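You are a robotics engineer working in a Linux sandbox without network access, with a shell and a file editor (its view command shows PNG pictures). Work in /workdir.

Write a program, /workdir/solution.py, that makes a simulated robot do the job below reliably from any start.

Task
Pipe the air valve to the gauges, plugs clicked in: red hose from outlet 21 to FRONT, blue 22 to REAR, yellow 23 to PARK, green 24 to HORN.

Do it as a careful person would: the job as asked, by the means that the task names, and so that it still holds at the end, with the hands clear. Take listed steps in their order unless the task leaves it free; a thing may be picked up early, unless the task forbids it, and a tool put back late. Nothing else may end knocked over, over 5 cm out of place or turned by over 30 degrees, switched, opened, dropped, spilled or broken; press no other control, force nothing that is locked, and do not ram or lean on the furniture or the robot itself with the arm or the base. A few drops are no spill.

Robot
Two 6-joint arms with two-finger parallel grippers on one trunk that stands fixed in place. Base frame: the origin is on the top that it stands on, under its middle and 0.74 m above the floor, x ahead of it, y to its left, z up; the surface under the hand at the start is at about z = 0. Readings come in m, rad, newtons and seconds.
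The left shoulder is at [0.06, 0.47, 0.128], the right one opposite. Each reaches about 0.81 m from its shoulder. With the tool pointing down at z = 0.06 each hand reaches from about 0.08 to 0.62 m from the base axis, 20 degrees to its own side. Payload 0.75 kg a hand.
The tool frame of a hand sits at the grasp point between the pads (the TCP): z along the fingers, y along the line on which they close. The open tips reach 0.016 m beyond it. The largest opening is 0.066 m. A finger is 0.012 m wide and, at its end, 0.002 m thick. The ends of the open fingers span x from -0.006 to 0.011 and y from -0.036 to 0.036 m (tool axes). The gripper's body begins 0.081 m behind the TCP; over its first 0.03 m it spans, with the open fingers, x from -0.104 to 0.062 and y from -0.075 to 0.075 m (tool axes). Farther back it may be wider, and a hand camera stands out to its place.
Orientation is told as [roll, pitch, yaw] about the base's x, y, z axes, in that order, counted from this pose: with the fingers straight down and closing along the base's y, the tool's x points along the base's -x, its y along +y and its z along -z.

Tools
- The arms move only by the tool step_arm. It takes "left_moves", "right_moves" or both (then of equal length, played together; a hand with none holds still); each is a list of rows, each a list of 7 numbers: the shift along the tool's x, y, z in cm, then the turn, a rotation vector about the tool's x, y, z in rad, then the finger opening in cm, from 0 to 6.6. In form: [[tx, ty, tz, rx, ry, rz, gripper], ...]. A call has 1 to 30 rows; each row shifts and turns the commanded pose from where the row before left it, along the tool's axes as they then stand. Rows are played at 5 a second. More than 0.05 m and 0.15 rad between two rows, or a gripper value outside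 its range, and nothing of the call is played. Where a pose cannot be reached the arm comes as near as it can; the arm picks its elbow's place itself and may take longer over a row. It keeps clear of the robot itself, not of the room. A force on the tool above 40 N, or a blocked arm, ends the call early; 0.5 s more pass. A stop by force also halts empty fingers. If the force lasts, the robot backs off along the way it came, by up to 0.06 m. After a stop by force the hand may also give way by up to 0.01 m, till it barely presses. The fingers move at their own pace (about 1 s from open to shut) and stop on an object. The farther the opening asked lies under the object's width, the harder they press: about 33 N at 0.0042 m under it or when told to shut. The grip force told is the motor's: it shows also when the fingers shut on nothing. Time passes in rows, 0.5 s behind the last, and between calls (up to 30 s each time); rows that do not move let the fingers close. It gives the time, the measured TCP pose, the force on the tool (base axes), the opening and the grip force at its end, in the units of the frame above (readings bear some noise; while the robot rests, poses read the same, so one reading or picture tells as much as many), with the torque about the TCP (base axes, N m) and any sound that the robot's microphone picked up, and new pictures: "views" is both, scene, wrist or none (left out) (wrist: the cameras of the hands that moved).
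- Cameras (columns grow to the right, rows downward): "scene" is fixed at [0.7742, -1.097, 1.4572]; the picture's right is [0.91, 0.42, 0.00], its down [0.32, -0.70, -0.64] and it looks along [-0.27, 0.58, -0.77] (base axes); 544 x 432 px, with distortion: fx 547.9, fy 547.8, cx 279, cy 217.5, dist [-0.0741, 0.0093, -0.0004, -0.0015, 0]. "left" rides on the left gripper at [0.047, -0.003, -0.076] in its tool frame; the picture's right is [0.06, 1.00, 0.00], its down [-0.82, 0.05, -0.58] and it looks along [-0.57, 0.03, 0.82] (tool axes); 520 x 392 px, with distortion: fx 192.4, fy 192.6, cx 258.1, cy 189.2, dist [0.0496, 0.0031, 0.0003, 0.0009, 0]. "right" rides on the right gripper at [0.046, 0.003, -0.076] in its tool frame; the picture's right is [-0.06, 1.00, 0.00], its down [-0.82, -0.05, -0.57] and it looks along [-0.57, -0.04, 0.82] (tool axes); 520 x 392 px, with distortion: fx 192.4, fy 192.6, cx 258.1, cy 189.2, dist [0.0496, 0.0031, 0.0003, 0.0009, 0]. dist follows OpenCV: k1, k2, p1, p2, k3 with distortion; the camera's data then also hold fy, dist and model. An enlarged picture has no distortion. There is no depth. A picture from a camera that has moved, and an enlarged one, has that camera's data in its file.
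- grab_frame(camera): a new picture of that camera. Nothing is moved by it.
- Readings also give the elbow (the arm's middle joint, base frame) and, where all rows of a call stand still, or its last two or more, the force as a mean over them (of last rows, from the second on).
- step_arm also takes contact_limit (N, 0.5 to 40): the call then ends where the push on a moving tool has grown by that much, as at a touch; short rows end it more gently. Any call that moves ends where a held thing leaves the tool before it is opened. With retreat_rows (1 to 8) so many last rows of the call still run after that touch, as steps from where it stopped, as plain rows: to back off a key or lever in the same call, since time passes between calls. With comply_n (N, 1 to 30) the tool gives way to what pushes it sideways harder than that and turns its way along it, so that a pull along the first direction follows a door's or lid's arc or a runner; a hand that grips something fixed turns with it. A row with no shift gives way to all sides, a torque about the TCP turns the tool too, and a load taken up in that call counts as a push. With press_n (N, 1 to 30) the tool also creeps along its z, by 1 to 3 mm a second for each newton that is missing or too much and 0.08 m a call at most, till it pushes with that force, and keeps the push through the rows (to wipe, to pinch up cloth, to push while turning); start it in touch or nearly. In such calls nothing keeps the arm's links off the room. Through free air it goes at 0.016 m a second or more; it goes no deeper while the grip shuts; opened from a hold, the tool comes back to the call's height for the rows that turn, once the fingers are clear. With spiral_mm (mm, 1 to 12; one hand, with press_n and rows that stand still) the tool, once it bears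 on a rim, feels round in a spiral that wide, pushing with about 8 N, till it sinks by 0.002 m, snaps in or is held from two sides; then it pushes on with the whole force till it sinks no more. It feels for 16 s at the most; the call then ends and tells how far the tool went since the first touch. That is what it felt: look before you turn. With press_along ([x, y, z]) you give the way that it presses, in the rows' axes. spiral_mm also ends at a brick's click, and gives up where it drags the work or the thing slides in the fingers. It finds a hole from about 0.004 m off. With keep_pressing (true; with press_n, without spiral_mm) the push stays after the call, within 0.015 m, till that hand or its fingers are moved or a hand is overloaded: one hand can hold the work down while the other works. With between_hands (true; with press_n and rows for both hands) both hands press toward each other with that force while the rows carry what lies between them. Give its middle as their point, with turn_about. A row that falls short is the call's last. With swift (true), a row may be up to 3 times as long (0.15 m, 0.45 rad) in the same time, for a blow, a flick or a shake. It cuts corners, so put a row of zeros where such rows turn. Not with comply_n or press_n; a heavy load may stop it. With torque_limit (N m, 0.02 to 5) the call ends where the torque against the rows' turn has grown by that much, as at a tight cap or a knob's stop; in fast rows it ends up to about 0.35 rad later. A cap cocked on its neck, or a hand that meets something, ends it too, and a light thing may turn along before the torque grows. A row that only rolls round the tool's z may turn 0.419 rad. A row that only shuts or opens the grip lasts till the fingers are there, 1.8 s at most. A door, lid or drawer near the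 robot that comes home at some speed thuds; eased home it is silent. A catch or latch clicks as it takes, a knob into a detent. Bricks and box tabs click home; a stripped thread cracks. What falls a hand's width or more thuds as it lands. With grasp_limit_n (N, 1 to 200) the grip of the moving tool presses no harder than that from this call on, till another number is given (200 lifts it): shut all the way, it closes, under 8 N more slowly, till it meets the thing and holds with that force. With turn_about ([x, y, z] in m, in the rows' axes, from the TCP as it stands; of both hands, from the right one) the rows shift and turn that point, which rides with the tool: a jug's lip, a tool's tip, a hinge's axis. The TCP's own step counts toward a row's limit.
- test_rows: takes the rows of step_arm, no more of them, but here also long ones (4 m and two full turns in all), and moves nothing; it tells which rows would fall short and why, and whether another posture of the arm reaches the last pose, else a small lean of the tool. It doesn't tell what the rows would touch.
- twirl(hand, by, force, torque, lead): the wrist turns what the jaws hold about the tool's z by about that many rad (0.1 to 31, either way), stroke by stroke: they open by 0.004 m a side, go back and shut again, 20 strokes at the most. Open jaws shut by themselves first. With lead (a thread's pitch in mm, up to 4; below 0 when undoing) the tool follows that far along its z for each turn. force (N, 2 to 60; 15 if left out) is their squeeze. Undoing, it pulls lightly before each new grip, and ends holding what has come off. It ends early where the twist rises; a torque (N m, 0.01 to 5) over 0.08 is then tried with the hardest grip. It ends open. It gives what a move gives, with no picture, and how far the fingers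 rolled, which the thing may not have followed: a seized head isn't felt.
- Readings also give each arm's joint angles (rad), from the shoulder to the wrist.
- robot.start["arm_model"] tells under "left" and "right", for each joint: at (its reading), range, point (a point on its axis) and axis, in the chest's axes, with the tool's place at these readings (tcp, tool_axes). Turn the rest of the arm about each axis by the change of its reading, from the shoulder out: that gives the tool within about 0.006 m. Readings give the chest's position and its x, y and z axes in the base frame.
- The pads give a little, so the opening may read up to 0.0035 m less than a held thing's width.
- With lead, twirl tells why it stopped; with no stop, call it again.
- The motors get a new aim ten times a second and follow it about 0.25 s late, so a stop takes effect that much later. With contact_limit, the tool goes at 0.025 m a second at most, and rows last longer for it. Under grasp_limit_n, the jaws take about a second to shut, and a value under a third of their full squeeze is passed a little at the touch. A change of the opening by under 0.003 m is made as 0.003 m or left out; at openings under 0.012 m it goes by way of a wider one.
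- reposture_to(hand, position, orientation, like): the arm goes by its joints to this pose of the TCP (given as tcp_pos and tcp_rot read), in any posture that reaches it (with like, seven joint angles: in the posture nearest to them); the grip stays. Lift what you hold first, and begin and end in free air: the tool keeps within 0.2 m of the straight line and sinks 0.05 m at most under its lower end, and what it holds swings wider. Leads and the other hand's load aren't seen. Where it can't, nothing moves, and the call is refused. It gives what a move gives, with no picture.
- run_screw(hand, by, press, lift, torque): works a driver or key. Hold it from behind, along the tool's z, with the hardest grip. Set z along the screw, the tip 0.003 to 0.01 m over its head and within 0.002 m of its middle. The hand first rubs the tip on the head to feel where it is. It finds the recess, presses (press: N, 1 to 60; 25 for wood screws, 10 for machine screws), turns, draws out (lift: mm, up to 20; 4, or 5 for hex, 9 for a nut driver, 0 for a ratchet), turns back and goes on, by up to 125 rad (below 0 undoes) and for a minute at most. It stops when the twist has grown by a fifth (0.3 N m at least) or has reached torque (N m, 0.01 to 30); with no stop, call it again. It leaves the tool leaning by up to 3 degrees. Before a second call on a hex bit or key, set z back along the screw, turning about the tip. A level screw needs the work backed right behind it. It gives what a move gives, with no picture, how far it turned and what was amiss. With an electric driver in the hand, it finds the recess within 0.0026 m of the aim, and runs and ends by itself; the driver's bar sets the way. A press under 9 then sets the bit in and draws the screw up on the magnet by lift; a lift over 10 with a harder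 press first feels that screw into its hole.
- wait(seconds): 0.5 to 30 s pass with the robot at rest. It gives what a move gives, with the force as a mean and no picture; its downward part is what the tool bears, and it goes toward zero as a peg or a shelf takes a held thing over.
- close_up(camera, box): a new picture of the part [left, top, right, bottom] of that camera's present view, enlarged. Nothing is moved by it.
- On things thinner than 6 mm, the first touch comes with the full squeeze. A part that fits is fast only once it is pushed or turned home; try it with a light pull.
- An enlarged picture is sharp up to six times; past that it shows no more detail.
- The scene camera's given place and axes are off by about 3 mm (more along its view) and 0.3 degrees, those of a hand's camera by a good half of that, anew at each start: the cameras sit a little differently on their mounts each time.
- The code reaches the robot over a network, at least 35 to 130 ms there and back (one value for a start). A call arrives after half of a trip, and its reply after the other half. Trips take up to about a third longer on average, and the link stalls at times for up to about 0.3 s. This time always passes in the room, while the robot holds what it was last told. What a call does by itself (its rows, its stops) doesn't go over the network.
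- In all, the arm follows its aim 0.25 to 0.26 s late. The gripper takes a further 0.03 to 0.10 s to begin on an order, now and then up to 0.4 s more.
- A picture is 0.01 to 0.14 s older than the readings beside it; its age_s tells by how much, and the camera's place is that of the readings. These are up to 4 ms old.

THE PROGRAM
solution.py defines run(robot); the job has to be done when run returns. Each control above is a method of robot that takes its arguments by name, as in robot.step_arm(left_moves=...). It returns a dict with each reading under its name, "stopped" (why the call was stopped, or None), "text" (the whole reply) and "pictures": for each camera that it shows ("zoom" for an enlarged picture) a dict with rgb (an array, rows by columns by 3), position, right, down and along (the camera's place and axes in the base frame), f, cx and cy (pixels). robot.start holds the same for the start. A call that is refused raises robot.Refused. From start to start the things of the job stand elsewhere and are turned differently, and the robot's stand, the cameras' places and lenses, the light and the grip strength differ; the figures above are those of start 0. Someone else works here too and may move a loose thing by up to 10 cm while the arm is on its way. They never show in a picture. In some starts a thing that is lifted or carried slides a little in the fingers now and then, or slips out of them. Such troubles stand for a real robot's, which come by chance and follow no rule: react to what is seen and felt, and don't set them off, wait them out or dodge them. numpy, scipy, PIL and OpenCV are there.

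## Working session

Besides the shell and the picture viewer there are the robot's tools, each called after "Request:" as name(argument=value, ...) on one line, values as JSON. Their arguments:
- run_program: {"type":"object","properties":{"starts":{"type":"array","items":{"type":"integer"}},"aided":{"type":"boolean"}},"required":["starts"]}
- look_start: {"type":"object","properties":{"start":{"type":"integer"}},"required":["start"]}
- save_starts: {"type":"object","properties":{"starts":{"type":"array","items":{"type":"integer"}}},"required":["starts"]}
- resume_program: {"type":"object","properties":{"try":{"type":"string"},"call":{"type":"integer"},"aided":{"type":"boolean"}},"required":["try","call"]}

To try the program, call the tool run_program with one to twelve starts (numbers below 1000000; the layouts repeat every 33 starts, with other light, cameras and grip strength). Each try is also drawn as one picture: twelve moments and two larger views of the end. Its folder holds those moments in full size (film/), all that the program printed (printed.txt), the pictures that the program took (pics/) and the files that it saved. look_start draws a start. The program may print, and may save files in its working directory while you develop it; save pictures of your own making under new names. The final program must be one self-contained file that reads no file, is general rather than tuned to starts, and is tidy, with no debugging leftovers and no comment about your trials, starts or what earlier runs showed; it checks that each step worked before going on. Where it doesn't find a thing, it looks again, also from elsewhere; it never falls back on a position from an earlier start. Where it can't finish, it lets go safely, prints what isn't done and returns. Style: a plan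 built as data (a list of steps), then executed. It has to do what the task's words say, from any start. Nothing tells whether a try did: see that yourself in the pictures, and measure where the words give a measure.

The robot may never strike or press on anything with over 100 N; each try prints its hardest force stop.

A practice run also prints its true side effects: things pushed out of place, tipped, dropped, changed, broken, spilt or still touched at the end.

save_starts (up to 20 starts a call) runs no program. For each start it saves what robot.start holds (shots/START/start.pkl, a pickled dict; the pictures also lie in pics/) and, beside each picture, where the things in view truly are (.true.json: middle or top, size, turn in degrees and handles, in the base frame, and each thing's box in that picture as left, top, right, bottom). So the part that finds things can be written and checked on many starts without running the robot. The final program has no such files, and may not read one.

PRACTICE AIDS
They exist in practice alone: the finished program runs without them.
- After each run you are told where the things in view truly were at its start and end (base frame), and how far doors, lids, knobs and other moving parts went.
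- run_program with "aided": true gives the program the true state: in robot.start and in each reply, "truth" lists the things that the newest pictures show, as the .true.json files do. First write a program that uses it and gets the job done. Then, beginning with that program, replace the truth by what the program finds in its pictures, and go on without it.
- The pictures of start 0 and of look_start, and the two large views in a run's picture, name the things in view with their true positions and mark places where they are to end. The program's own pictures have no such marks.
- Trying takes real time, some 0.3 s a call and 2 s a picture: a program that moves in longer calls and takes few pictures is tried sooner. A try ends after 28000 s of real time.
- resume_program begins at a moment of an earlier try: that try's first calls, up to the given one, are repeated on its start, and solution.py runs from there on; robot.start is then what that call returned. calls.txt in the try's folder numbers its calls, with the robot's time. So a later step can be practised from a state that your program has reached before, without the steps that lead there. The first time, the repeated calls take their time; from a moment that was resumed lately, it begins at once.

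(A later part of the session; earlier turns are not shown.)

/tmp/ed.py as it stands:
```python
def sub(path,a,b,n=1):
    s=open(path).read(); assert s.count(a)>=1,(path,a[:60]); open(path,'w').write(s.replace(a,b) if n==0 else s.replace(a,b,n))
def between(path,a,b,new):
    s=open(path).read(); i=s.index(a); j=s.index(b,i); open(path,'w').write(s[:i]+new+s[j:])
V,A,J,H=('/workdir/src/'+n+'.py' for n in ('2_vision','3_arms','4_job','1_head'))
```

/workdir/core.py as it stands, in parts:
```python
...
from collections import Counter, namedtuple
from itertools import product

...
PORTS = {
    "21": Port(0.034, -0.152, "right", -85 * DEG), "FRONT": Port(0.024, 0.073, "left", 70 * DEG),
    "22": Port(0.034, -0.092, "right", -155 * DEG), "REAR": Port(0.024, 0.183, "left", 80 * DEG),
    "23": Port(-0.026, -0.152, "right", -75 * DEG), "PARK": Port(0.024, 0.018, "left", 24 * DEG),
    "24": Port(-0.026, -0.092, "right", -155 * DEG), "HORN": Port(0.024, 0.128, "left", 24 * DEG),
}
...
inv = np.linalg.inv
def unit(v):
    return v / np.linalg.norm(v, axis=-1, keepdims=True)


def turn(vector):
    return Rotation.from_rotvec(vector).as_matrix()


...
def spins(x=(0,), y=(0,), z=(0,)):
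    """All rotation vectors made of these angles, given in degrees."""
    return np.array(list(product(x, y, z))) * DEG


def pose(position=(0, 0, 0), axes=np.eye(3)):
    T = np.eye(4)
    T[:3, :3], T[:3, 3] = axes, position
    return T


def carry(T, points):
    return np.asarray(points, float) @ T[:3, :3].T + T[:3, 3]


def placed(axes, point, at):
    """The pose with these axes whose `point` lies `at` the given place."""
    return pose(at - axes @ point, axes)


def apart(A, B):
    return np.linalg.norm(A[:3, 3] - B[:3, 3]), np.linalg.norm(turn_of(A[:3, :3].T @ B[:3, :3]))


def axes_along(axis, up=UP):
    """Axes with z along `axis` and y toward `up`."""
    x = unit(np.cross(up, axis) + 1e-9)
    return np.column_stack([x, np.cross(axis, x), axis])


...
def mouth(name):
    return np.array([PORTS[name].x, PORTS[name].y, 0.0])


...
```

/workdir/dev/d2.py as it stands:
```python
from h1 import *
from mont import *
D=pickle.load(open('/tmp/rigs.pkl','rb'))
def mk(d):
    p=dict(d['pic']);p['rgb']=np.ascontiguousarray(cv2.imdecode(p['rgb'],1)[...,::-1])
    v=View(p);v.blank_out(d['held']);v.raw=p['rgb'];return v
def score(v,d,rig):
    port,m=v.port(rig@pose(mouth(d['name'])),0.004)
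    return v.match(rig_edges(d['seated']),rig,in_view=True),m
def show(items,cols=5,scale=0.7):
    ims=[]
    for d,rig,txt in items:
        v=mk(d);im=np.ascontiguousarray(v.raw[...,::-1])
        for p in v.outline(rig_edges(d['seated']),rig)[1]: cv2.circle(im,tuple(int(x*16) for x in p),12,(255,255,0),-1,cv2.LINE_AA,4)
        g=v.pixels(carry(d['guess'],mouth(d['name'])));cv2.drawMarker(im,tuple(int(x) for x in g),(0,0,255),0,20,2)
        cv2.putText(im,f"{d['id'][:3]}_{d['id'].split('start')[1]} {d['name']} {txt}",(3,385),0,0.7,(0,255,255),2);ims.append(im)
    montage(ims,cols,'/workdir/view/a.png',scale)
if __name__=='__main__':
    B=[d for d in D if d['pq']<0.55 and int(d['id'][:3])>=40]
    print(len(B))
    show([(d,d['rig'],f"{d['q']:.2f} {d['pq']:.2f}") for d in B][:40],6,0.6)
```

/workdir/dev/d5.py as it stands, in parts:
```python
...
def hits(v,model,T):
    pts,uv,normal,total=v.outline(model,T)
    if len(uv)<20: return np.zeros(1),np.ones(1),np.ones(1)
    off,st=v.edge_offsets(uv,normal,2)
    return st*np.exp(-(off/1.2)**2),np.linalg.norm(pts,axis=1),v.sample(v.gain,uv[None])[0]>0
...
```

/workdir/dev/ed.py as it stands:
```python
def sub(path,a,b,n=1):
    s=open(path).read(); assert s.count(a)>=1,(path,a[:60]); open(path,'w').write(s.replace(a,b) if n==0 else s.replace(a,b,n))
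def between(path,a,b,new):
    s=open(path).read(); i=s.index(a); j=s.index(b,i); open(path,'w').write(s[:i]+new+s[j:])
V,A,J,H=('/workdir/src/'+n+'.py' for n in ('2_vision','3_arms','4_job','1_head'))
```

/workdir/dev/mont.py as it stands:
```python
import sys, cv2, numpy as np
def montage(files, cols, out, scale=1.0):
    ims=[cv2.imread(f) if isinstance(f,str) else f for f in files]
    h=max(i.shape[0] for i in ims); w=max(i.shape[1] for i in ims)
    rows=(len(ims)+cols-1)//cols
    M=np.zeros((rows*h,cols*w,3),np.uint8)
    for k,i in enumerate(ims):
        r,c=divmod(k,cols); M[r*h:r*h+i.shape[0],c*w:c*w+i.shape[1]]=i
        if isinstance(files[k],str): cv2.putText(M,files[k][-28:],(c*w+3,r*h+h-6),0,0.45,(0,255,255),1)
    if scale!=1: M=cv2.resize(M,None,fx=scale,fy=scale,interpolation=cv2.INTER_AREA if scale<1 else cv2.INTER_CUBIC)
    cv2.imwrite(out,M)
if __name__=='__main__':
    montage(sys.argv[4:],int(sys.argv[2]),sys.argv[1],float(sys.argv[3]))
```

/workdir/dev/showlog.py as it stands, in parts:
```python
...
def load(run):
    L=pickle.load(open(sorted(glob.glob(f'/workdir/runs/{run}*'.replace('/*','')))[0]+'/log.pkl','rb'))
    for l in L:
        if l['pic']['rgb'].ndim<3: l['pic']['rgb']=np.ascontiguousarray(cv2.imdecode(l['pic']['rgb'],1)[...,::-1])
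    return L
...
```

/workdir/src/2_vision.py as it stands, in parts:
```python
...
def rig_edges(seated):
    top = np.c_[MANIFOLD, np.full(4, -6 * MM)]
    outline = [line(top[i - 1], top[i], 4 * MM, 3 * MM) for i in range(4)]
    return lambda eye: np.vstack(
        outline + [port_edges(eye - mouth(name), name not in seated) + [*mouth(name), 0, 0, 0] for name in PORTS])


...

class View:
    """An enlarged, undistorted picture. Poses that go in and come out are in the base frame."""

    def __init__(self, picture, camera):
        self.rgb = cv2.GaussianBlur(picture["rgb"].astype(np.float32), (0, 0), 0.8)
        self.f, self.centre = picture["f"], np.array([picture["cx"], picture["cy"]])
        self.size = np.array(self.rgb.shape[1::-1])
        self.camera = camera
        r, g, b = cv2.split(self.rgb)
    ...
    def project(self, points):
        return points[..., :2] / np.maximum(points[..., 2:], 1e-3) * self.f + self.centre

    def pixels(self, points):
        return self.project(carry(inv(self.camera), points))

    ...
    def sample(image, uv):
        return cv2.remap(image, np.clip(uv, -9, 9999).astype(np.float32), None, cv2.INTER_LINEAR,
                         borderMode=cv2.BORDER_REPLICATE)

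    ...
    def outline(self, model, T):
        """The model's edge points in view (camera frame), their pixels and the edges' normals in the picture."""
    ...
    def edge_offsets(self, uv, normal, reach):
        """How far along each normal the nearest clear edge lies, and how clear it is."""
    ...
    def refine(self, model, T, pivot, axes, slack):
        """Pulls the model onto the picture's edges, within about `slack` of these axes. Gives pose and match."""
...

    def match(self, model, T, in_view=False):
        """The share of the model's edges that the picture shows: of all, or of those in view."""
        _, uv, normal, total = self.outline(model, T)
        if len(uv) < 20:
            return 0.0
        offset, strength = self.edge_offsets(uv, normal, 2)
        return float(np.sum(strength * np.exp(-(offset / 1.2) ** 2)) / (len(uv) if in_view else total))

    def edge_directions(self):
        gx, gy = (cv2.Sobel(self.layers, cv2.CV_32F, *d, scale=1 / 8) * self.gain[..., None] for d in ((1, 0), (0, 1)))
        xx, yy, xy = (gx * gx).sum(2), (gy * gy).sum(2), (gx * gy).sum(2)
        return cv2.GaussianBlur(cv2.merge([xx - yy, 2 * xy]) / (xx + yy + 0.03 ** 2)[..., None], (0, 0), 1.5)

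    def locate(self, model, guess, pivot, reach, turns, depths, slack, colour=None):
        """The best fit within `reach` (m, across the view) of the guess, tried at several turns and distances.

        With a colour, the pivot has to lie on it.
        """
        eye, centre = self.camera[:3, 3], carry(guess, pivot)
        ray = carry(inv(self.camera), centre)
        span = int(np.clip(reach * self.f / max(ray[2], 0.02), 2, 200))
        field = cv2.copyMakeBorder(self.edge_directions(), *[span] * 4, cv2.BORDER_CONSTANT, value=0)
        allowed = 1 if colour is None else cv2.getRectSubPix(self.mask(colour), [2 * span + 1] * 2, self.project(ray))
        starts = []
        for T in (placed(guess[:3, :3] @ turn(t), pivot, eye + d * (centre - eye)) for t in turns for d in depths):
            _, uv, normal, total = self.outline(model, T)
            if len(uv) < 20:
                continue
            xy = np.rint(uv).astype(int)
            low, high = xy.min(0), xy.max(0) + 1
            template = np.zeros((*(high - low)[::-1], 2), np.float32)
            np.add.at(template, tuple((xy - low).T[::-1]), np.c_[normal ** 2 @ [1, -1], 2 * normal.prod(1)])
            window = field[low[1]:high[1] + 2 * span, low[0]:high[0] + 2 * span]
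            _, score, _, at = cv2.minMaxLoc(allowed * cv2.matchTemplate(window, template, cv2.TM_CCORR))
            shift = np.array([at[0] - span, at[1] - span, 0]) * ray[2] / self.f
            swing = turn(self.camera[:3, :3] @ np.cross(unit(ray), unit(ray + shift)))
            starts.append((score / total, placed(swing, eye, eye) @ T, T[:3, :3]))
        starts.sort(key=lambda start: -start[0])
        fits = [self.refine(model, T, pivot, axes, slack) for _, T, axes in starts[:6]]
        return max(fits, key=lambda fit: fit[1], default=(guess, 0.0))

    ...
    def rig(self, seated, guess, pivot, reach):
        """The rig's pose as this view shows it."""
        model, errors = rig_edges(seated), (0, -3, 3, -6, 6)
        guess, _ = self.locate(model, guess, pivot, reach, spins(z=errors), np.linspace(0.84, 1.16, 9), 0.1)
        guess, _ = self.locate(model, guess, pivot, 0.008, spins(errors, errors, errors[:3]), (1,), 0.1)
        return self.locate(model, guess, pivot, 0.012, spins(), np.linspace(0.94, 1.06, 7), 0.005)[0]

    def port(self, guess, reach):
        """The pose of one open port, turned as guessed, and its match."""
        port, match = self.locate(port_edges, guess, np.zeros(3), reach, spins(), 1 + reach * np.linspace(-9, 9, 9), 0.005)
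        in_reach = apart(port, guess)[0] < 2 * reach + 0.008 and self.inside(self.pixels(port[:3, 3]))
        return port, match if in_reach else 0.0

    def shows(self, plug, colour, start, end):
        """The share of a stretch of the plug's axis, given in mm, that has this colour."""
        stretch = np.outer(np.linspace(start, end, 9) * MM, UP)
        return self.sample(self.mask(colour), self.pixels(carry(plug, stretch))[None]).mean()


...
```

View /workdir/view/a.png

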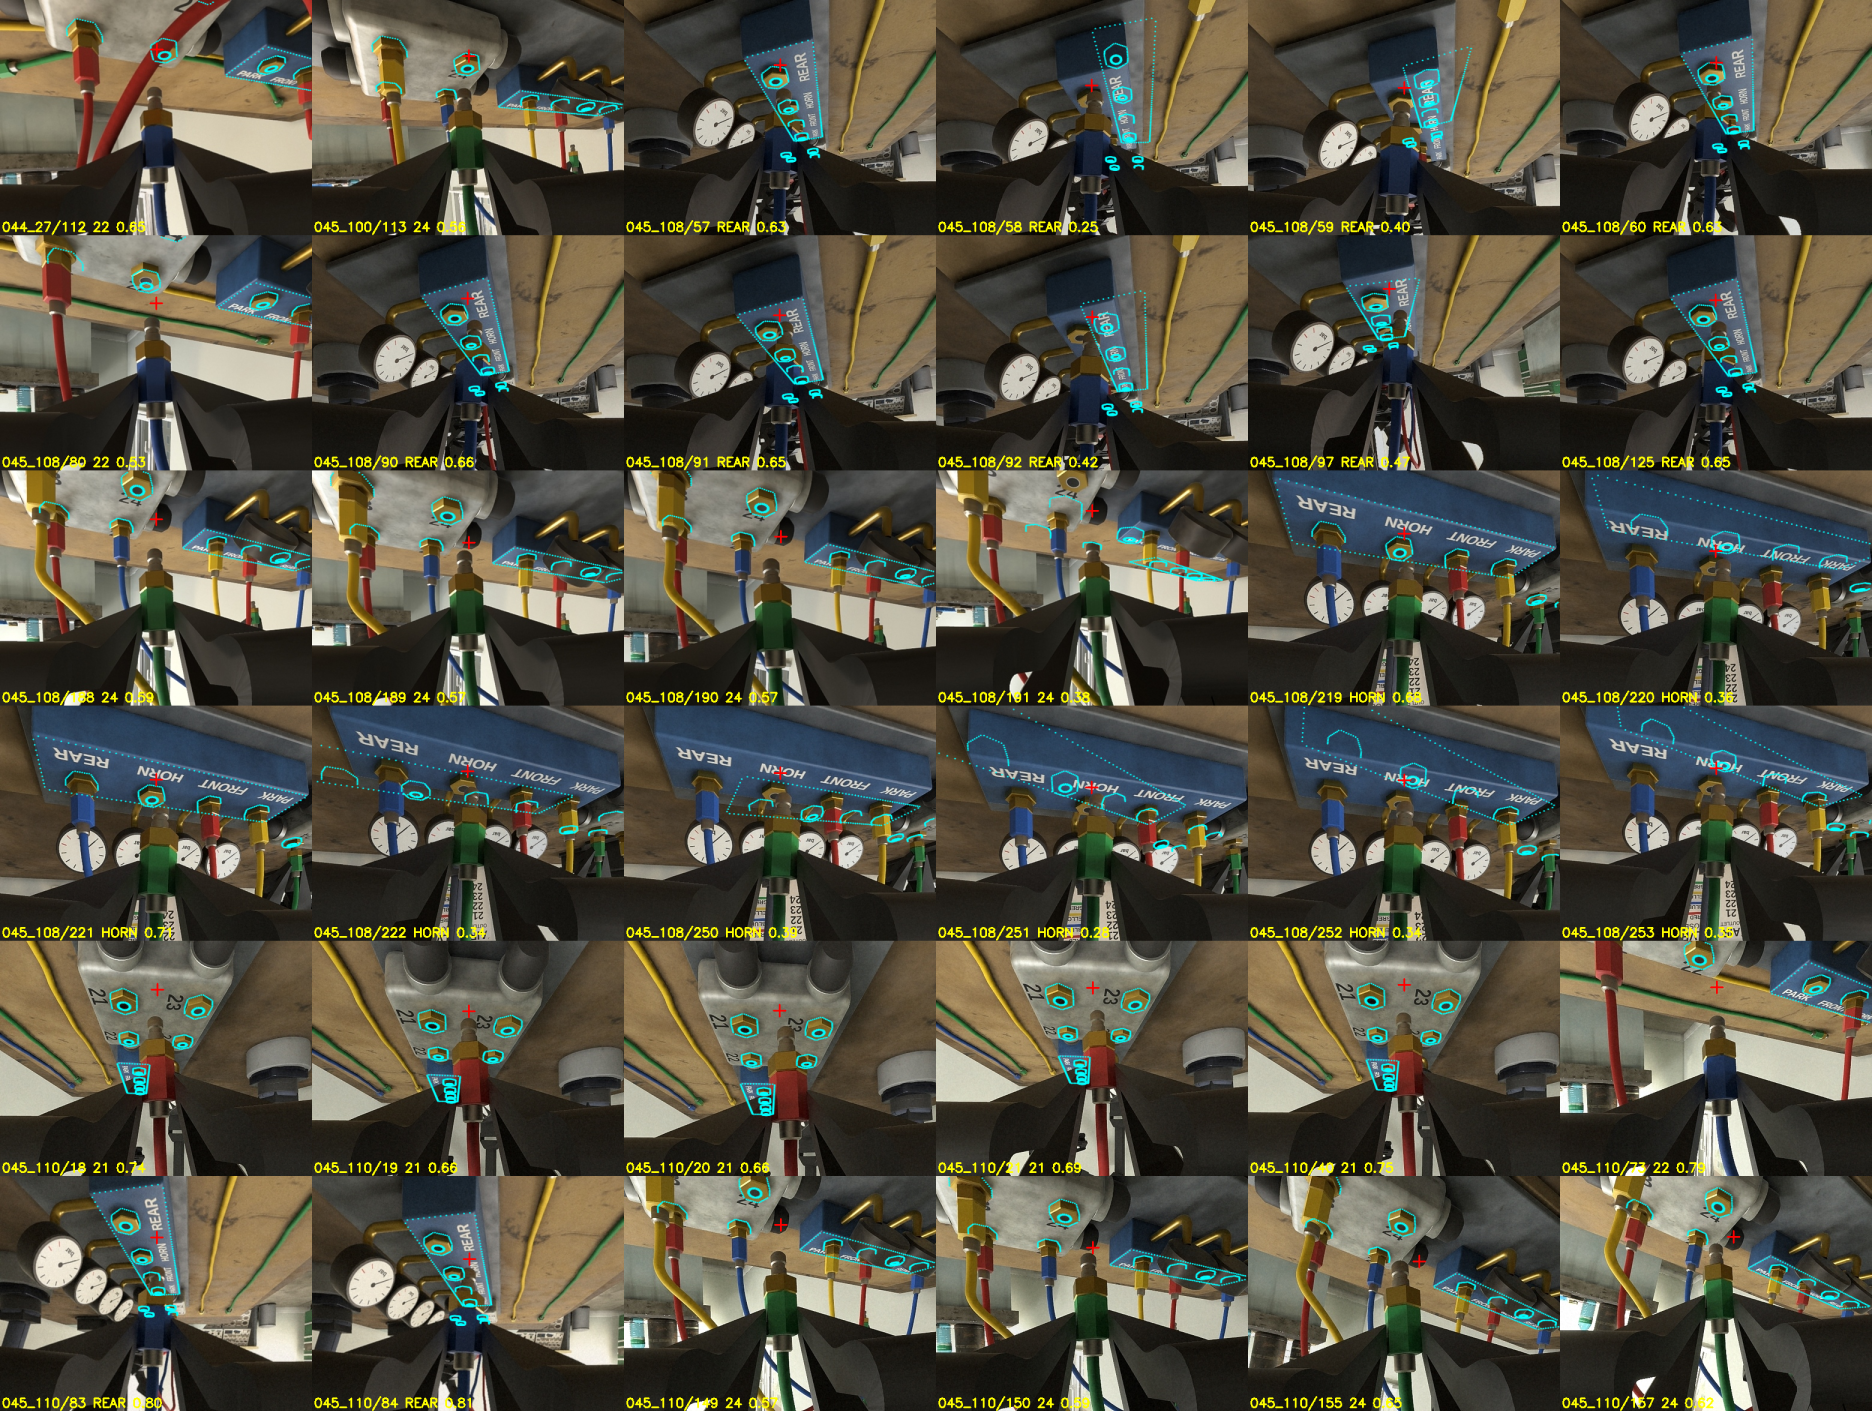

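```bash
cd /workdir/dev && cat > d6.py <<'EOF'
from d5 import *
B,R=pickle.load(open('/tmp/d5.pkl','rb'));it=[]
for d,H in zip(B,R):
    b=H[0];far=[h for h in H if np.linalg.norm(carry(h['T'],mouth(d['name']))-carry(b['T'],mouth(d['name'])))>0.02]
    if far and far[0]['w'][1]>0.53:
        for h in (b,far[0]):
            hh,z,g=hits(mk(d),rig_edges(d['seated']),h['T'])
            it.append((d,h['T'],f"{h['w'][1]:.2f} {np.sum((hh-0.3)*g):.0f} {np.linalg.norm(carry(h['T'],mouth(d['name']))-carry(d['guess'],mouth(d['name'])))*1000:.0f}mm"))
show(it,4,0.9)
EOF
python d6.py
```

```text
(no output)
```

View /workdir/view/a.png

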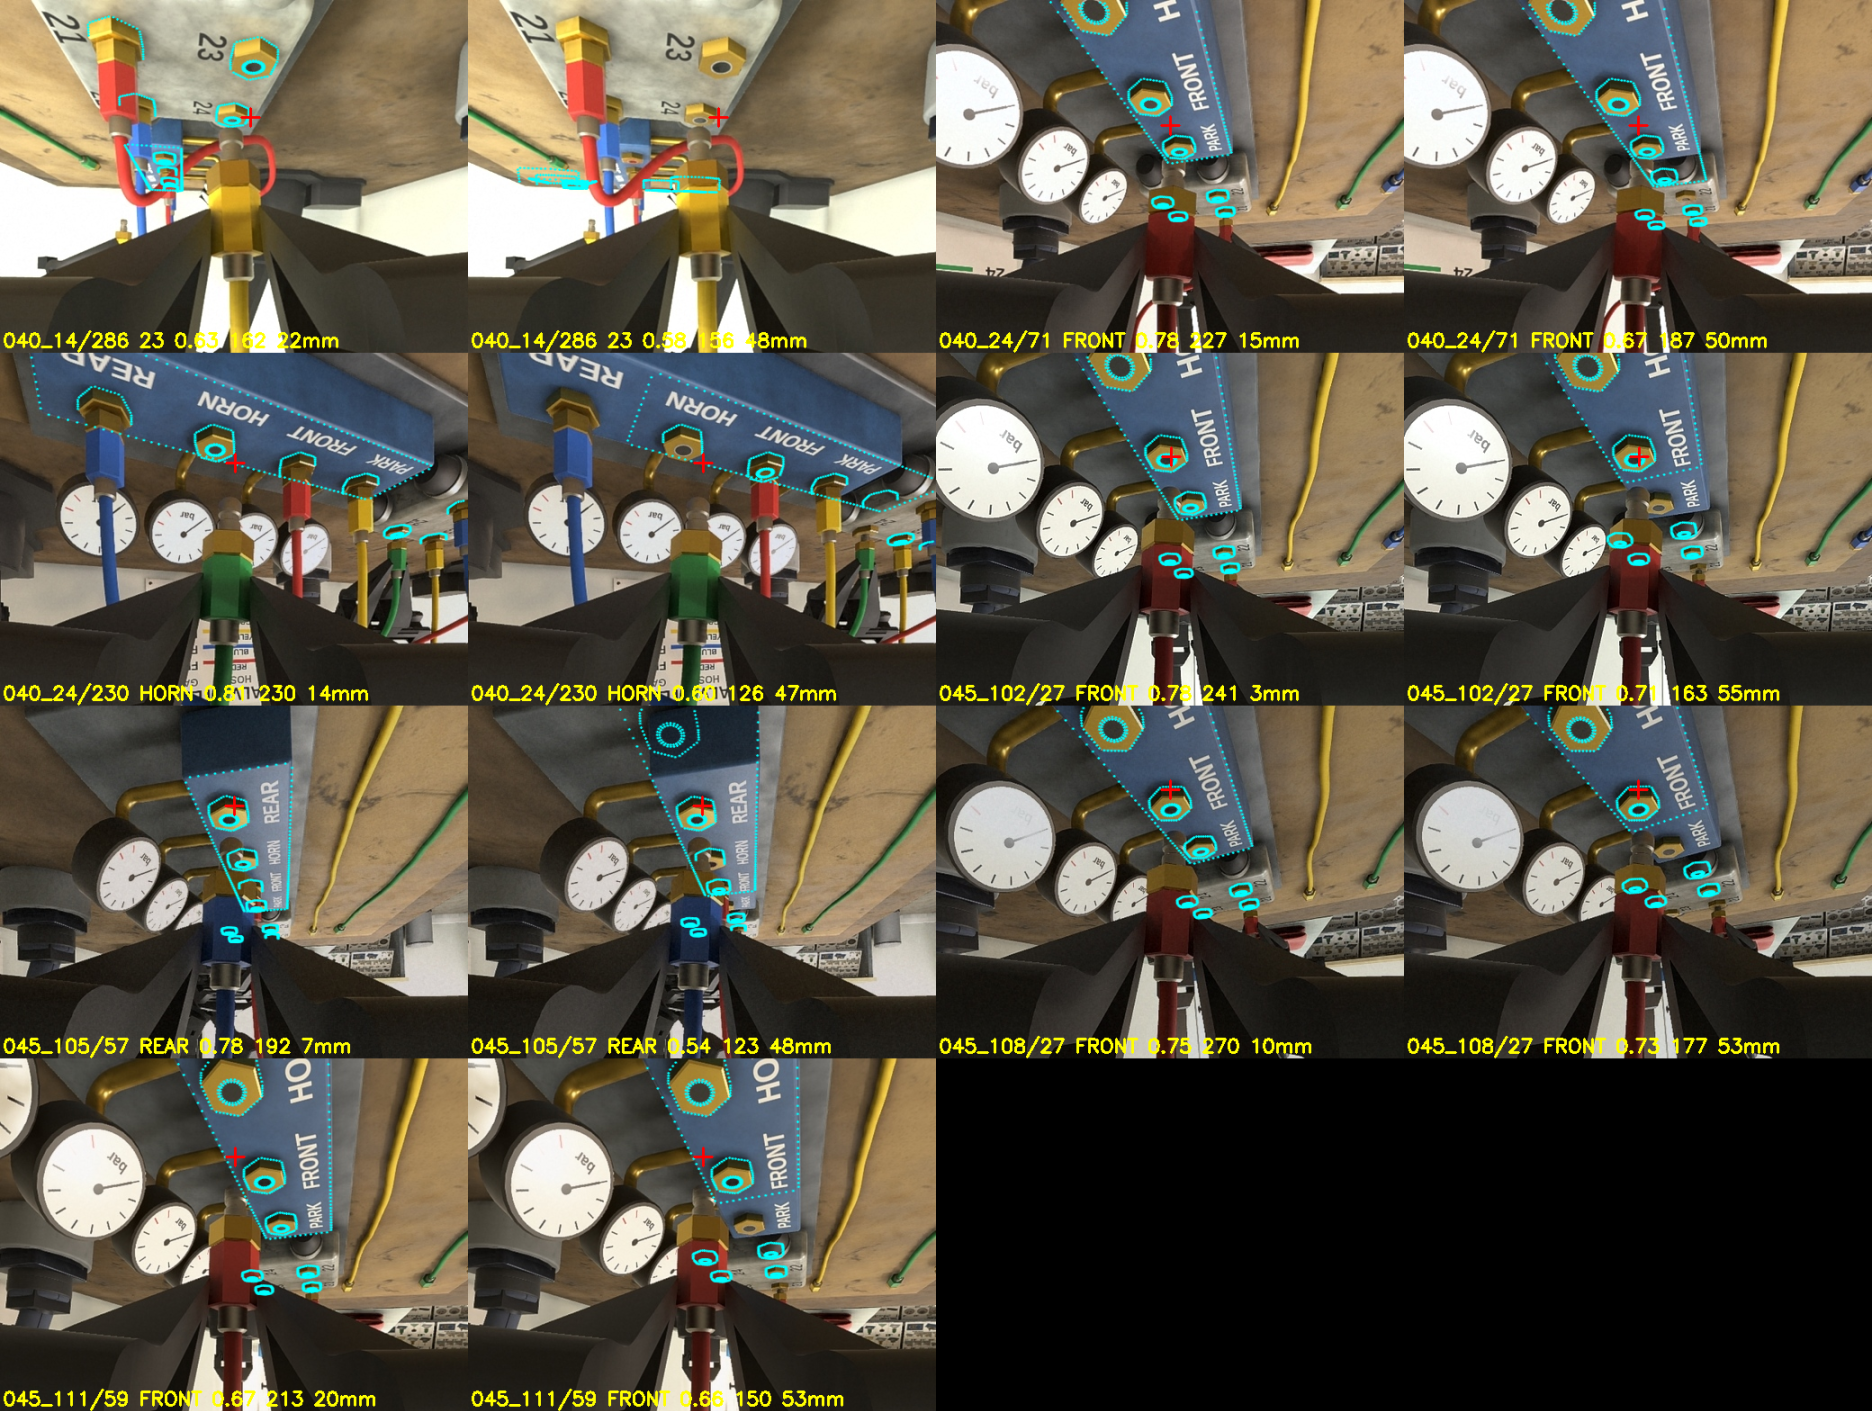

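```bash
cd /workdir/dev && cp -r ../src /tmp/src_045 && python - <<'EOF'
from ed import *
between(V,'    def match(self, model, T, in_view=False):','    def edge_directions(self):','''    def hits(self, model, T):
        """How well each of the model's edge points in view shows, their distances, and the number of all its points."""
        points, uv, normal, total = self.outline(model, T)
        if len(uv) < 20:
            return np.zeros(1), np.ones(1), total
        offset, strength = self.edge_offsets(uv, normal, 2)
        return strength * np.exp(-(offset / 1.2) ** 2), np.linalg.norm(points, axis=1), total

    def match(self, model, T):
        """The share of the model's edges that the picture shows."""
        hits, _, total = self.hits(model, T)
        return hits.sum() / total

    def evidence(self, model, T):
        """How much more of the model the picture shows than clutter would, measured by length in the picture."""
        hits, distances, _ = self.hits(model, T)
        return np.sum((hits - 0.3) * 0.1 / distances)

''')
sub(V,'''    def locate(self, model, guess, pivot, reach, turns, depths, slack, colour=None):''','''    def swivel(self, model, T, pivot):
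        """The best few fits of the model, turned every way by up to 12 degrees about its pivot."""
        points, _, normal, _ = self.outline(model, T)
        centre, turns = carry(inv(self.camera) @ T, pivot), turn(spins(*[range(-12, 13, 2)] * 3))
        field = self.sample(cv2.GaussianBlur(self.directions, (0, 0), 1.5),
                            self.project((points - centre) @ turns.transpose(0, 2, 1) + centre))
        scores = np.sum(field * doubled(normal) / points[:, 2:], axis=(1, 2))
        starts = [self.camera @ placed(turns[i], centre, centre) @ inv(self.camera) @ T for i in np.argsort(-scores)[:3]]
        return [self.refine(model, start, pivot, start[:3, :3], 0.1)[0] for start in starts]

    def locate(self, model, guess, pivot, reach, turns, depths, slack, colour=None):''')
sub(V,'''    def edge_directions(self):''','''    @cached_property
    def directions(self):''')
sub(V,'self.edge_directions()','self.directions')
sub(V,'np.c_[normal ** 2 @ [1, -1], 2 * normal.prod(1)])','doubled(normal))')
sub(V,'''class View:''','''def doubled(normal):
    """Directions at twice their angle, so that opposite ones are alike."""
    return np.c_[normal ** 2 @ [1, -1], 2 * normal.prod(1)]


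class View:''')
sub(H,'from itertools import product','from functools import cached_property\nfrom itertools import product')
sub(V,'''    def port(self, guess, reach):''','''    def open_ports(self, guess):
        """The places of the few things around this pose that look most like an open port."""
        across = axes_along(unit(guess[:3, 3] - self.camera[:3, 3]))
        fits = [self.locate(port_edges, pose(across @ [x, y, 0]) @ guess, np.zeros(3), 0.015, spins(),
                            np.geomspace(0.7, 1.4, 9), 0.1) for x, y in product((-0.03, 0, 0.03), repeat=2)]
        places = []
        for port, match in sorted(fits, key=lambda fit: -fit[1]):
            if match > 0.45 and all(np.linalg.norm(self.pixels(port[:3, 3]) - self.pixels(other)) > 10 for other in places):
                places.append(port[:3, 3])
        return places[:4]

    def rig_close_by(self, seated, guess, name):
        """The rig's pose in a low view of that port, and the evidence for it. Each port seen is tried under each name."""
        model = rig_edges(seated)
        fits = [self.rig(seated, guess, mouth(name), 0.035)]
        for place, other in product(self.open_ports(guess @ pose(mouth(name))), PORTS):
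            if other not in seated and np.linalg.norm(carry(guess, mouth(other)) - place) < 0.055:
                fits += self.swivel(model, placed(guess[:3, :3], mouth(other), place), mouth(other))
        fits = [(rig, self.evidence(model, rig)) for rig in fits]
        return fits

    def port(self, guess, reach):''')
EOF
cat > d7.py <<'EOF'
from d2 import *
import multiprocessing as mp
cv2.setNumThreads(1)
def one(d):
    v=mk(d);t=time.time();F=v.rig_close_by(d['seated'],d['guess'],d['name']);t=time.time()-t
    F.sort(key=lambda f:-f[1])
    return [dict(T=T,e=e,off=np.linalg.norm(carry(T,mouth(d['name']))-carry(d['guess'],mouth(d['name']))),rot=np.degrees(apart(T,d['guess'])[1]),pm=v.port(T@pose(mouth(d['name'])),0.004)[1] if i<2 else 0,t=t) for i,(T,e) in enumerate(F)]
if __name__=='__main__':
    B=[d for d in D if int(d['id'][:3])>=40]
    with mp.Pool(2) as p: R=p.map(one,B,1)
    pickle.dump((B,R),open('/tmp/d7.pkl','wb'))
EOF
OMP_NUM_THREADS=1 OPENBLAS_NUM_THREADS=1 timeout 3000 python d7.py; echo done
```

```text
done
```

```bash
cd /workdir/dev && ls -la /tmp/d7.pkl && cat > d8.py <<'EOF'
from d2 import *
B,R=pickle.load(open('/tmp/d7.pkl','rb'))
rows=[]
for d,H in zip(B,R):
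    b=H[0];far=[h for h in H if np.linalg.norm(carry(h['T'],mouth(d['name']))-carry(b['T'],mouth(d['name'])))>0.02]
    rows.append((b['e'],d,b,far[0] if far else None))
rows.sort(key=lambda r:r[0])
print(len(rows),np.mean([r[2]['t'] for r in rows]))
for e,d,b,f in rows:
    if e<75 or (f and f['e']>0.7*e) or b['off']>0.033 or b['rot']>11: print(d['id'],d['name'],f"e {e:.0f} off {b['off']*1000:.0f} rot {b['rot']:.0f} pm {b['pm']:.2f}",f"| {f['e']:.0f} off {f['off']*1000:.0f}" if f else '')
show([(d,b['T'],f"{e:.0f} {b['pm']:.2f}") for e,d,b,f in rows[10:52]],6,0.6)
EOF
python d8.py
```

```text
-rw-r--r-- 1 agent agent 15817345 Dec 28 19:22 /tmp/d7.pkl
181 4.019575495746254
042_start4/151 22 e -13 off 39 rot 12 pm 0.00 
042_start4/148 22 e -12 off 42 rot 11 pm 0.28 
045_start108/58 REAR e -4 off 49 rot 20 pm 0.00 | -6 off 28
045_start108/91 REAR e -0 off 10 rot 9 pm 0.47 | -1 off 17
045_start108/251 HORN e 3 off 25 rot 14 pm 0.00 
045_start108/191 24 e 3 off 9 rot 3 pm 0.37 | 2 off 38
042_start27/220 22 e 5 off 33 rot 12 pm 0.00 | 2 off 43
045_start108/253 HORN e 9 off 11 rot 10 pm 0.00 
045_start108/90 REAR e 9 off 15 rot 13 pm 0.52 | 8 off 18
045_start108/252 HORN e 9 off 9 rot 3 pm 0.00 
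045_start108/59 REAR e 10 off 18 rot 19 pm 0.54 | 8 off 26
045_start108/220 HORN e 11 off 11 rot 9 pm 0.00 
044_start27/121 REAR e 12 off 9 rot 7 pm 0.78 | 3 off 31
042_start4/150 22 e 14 off 52 rot 9 pm 0.48 | -9 off 50
045_start108/92 REAR e 15 off 23 rot 8 pm 0.55 | 2 off 73
045_start108/57 REAR e 15 off 13 rot 9 pm 0.72 | 5 off 24
040_start7/26 21 e 16 off 8 rot 3 pm 0.73 | -17 off 54
040_start7/161 HORN e 16 off 53 rot 16 pm 0.00 | 9 off 69
045_start108/97 REAR e 17 off 53 rot 16 pm 0.52 | 15 off 43
040_start7/162 HORN e 17 off 18 rot 11 pm 0.00 
042_start4/149 22 e 17 off 46 rot 19 pm 0.00 | 16 off 44
045_start108/250 HORN e 18 off 53 rot 10 pm 0.45 | 9 off 9
040_start14/255 REAR e 20 off 59 rot 3 pm 0.00 | 18 off 6
045_start108/125 REAR e 20 off 18 rot 8 pm 0.51 | 11 off 75
045_start108/60 REAR e 21 off 12 rot 8 pm 0.61 | 12 off 19
042_start27/218 22 e 23 off 31 rot 4 pm 0.47 | 2 off 33
040_start7/166 HORN e 23 off 40 rot 10 pm 0.00 
040_start24/131 REAR e 26 off 16 rot 4 pm 0.77 | -13 off 43
042_start27/219 22 e 26 off 36 rot 17 pm 0.00 | -13 off 43
045_start100/60 REAR e 28 off 12 rot 2 pm 0.80 
042_start19/41 21 e 29 off 9 rot 2 pm 0.87 | -21 off 36
042_start27/221 22 e 29 off 32 rot 4 pm 0.47 | 5 off 37
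045_start110/85 REAR e 31 off 29 rot 3 pm 0.75 | -1 off 44
040_start19/28 21 e 31 off 9 rot 1 pm 0.88 | 9 off 55
044_start19/41 21 e 32 off 9 rot 1 pm 0.86 | 0 off 36
045_start108/79 22 e 32 off 16 rot 8 pm 0.83 
045_start110/84 REAR e 32 off 27 rot 3 pm 0.77 | 10 off 54
044_start19/18 21 e 32 off 9 rot 2 pm 0.86 | 1 off 60
042_start19/18 21 e 33 off 8 rot 2 pm 0.86 | 3 off 62
040_start2/31 21 e 33 off 10 rot 3 pm 0.89 | -9 off 47
045_start108/80 22 e 34 off 18 rot 8 pm 0.80 
044_start4/66 REAR e 35 off 8 rot 3 pm 0.77 | 23 off 53
042_start10/37 21 e 37 off 9 rot 1 pm 0.81 | 2 off 54
045_start111/89 REAR e 37 off 24 rot 4 pm 0.82 
045_start111/50 21 e 40 off 9 rot 2 pm 0.80 | 12 off 54
045_start105/57 REAR e 42 off 7 rot 4 pm 0.78 | 17 off 48
044_start19/94 REAR e 42 off 14 rot 2 pm 0.80 | 12 off 39
045_start110/83 REAR e 42 off 27 rot 3 pm 0.73 | 13 off 33
040_start24/62 21 e 43 off 15 rot 3 pm 0.86 | 5 off 38
040_start27/104 REAR e 43 off 11 rot 6 pm 0.77 | 14 off 28
042_start19/94 REAR e 44 off 14 rot 3 pm 0.77 | 8 off 38
040_start7/152 24 e 45 off 6 rot 3 pm 0.86 
045_start108/190 24 e 45 off 24 rot 4 pm 0.85 | 9 off 30
045_start100/18 21 e 46 off 16 rot 13 pm 0.69 | 14 off 75
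040_start7/130 24 e 46 off 7 rot 3 pm 0.84 
045_start110/149 24 e 47 off 28 rot 5 pm 0.71 | 0 off 6
045_start114/110 24 e 47 off 9 rot 3 pm 0.86 | 3 off 44
040_start7/213 24 e 47 off 17 rot 5 pm 0.76 | 10 off 49
040_start27/34 21 e 47 off 12 rot 2 pm 0.89 | 11 off 54
045_start100/113 24 e 48 off 9 rot 3 pm 0.83 | 3 off 55
045_start111/153 24 e 48 off 11 rot 3 pm 0.85 
040_start14/195 21 e 48 off 15 rot 4 pm 0.88 | -6 off 53
045_start102/57 REAR e 48 off 3 rot 2 pm 0.79 | 35 off 55
045_start108/277 24 e 49 off 13 rot 11 pm 0.79 | 3 off 36
040_start24/221 24 e 49 off 15 rot 4 pm 0.85 
045_start108/210 24 e 50 off 19 rot 5 pm 0.85 
045_start108/188 24 e 50 off 23 rot 5 pm 0.79 | 9 off 38
040_start7/78 REAR e 51 off 30 rot 9 pm 0.59 
045_start108/189 24 e 51 off 24 rot 4 pm 0.84 | 8 off 32
045_start100/19 21 e 51 off 16 rot 12 pm 0.74 | 44 off 45
045_start114/18 21 e 51 off 7 rot 4 pm 0.86 | 21 off 29
045_start108/241 24 e 52 off 23 rot 6 pm 0.87 | 13 off 30
045_start110/188 24 e 52 off 23 rot 6 pm 0.73 
044_start27/112 22 e 52 off 7 rot 1 pm 0.50 
044_start27/64 21 e 53 off 12 rot 2 pm 0.90 | 41 off 50
045_start108/222 HORN e 53 off 13 rot 11 pm 0.50 | 7 off 47
045_start110/150 24 e 55 off 29 rot 5 pm 0.82 | 8 off 35
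045_start115/118 24 e 55 off 8 rot 1 pm 0.89 | 17 off 54
045_start115/19 21 e 57 off 11 rot 2 pm 0.87 | 16 off 49
045_start110/50 FRONT e 58 off 18 rot 3 pm 0.72 | 34 off 52
040_start14/317 24 e 58 off 25 rot 5 pm 0.80 
040_start7/99 23 e 59 off 10 rot 3 pm 0.80 | 41 off 52
040_start27/43 FRONT e 59 off 10 rot 6 pm 0.74 | 31 off 50
042_start27/26 21 e 60 off 12 rot 2 pm 0.89 | 48 off 49
042_start27/36 FRONT e 60 off 9 rot 5 pm 0.76 | 39 off 53
045_start110/155 24 e 60 off 29 rot 5 pm 0.82 | 13 off 32
045_start100/83 23 e 61 off 8 rot 2 pm 0.80 | 47 off 55
045_start111/123 23 e 62 off 9 rot 2 pm 0.83 | 39 off 53
045_start110/157 24 e 62 off 25 rot 6 pm 0.84 | 16 off 36
045_start115/58 REAR e 63 off 15 rot 3 pm 0.79 
045_start108/221 HORN e 63 off 15 rot 9 pm 0.61 | 28 off 54
040_start27/125 23 e 63 off 10 rot 2 pm 0.84 | 9 off 54
045_start105/110 24 e 64 off 17 rot 3 pm 0.89 
040_start7/164 HORN e 64 off 33 rot 7 pm 0.56 | 19 off 46
042_start10/77 22 e 64 off 10 rot 2 pm 0.73 
045_start110/73 22 e 64 off 22 rot 6 pm 0.74 
040_start2/40 FRONT e 64 off 3 rot 4 pm 0.75 | 47 off 54
040_start14/204 FRONT e 65 off 9 rot 2 pm 0.72 
044_start27/26 21 e 65 off 12 rot 2 pm 0.89 | 23 off 55
045_start110/20 21 e 65 off 33 rot 5 pm 0.86 | 15 off 40
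045_start108/81 22 e 65 off 17 rot 6 pm 0.87 | -3 off 53
044_start4/18 21 e 65 off 19 rot 3 pm 0.88 | 33 off 44
040_start14/284 23 e 65 off 20 rot 4 pm 0.83 | 32 off 51
045_start108/116 22 e 66 off 16 rot 5 pm 0.82 
044_start27/73 FRONT e 66 off 9 rot 5 pm 0.74 | 48 off 52
040_start14/241 22 e 67 off 25 rot 5 pm 0.87 | 29 off 46
045_start108/18 21 e 68 off 18 rot 4 pm 0.87 | 6 off 43
045_start115/49 22 e 68 off 7 rot 2 pm 0.83 
045_start108/48 22 e 68 off 16 rot 5 pm 0.86 
040_start24/168 23 e 69 off 15 rot 3 pm 0.82 | 43 off 51
045_start114/80 23 e 70 off 5 rot 3 pm 0.82 | 9 off 51
042_start4/27 FRONT e 70 off 4 rot 3 pm 0.77 | 57 off 56
045_start114/48 22 e 70 off 8 rot 3 pm 0.85 
044_start4/27 FRONT e 71 off 4 rot 3 pm 0.79 | 39 off 55
040_start14/341 24 e 71 off 25 rot 5 pm 0.79 
045_start114/57 REAR e 71 off 15 rot 1 pm 0.78 | 27 off 53
040_start14/286 23 e 71 off 22 rot 4 pm 0.83 | 26 off 51
042_start10/46 FRONT e 72 off 17 rot 5 pm 0.72 | 56 off 55
045_start105/18 21 e 74 off 15 rot 3 pm 0.87 | 25 off 64
045_start114/119 HORN e 74 off 11 rot 1 pm 0.83 
042_start4/18 21 e 74 off 20 rot 3 pm 0.88 | 40 off 44
045_start100/28 FRONT e 76 off 9 rot 3 pm 0.69 | 57 off 54
040_start24/71 FRONT e 77 off 15 rot 4 pm 0.75 | 66 off 50
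045_start114/27 FRONT e 80 off 11 rot 1 pm 0.77 | 63 off 53
045_start102/27 FRONT e 86 off 3 rot 3 pm 0.75 | 60 off 55
044_start19/50 FRONT e 88 off 10 rot 4 pm 0.76 | 65 off 57
```

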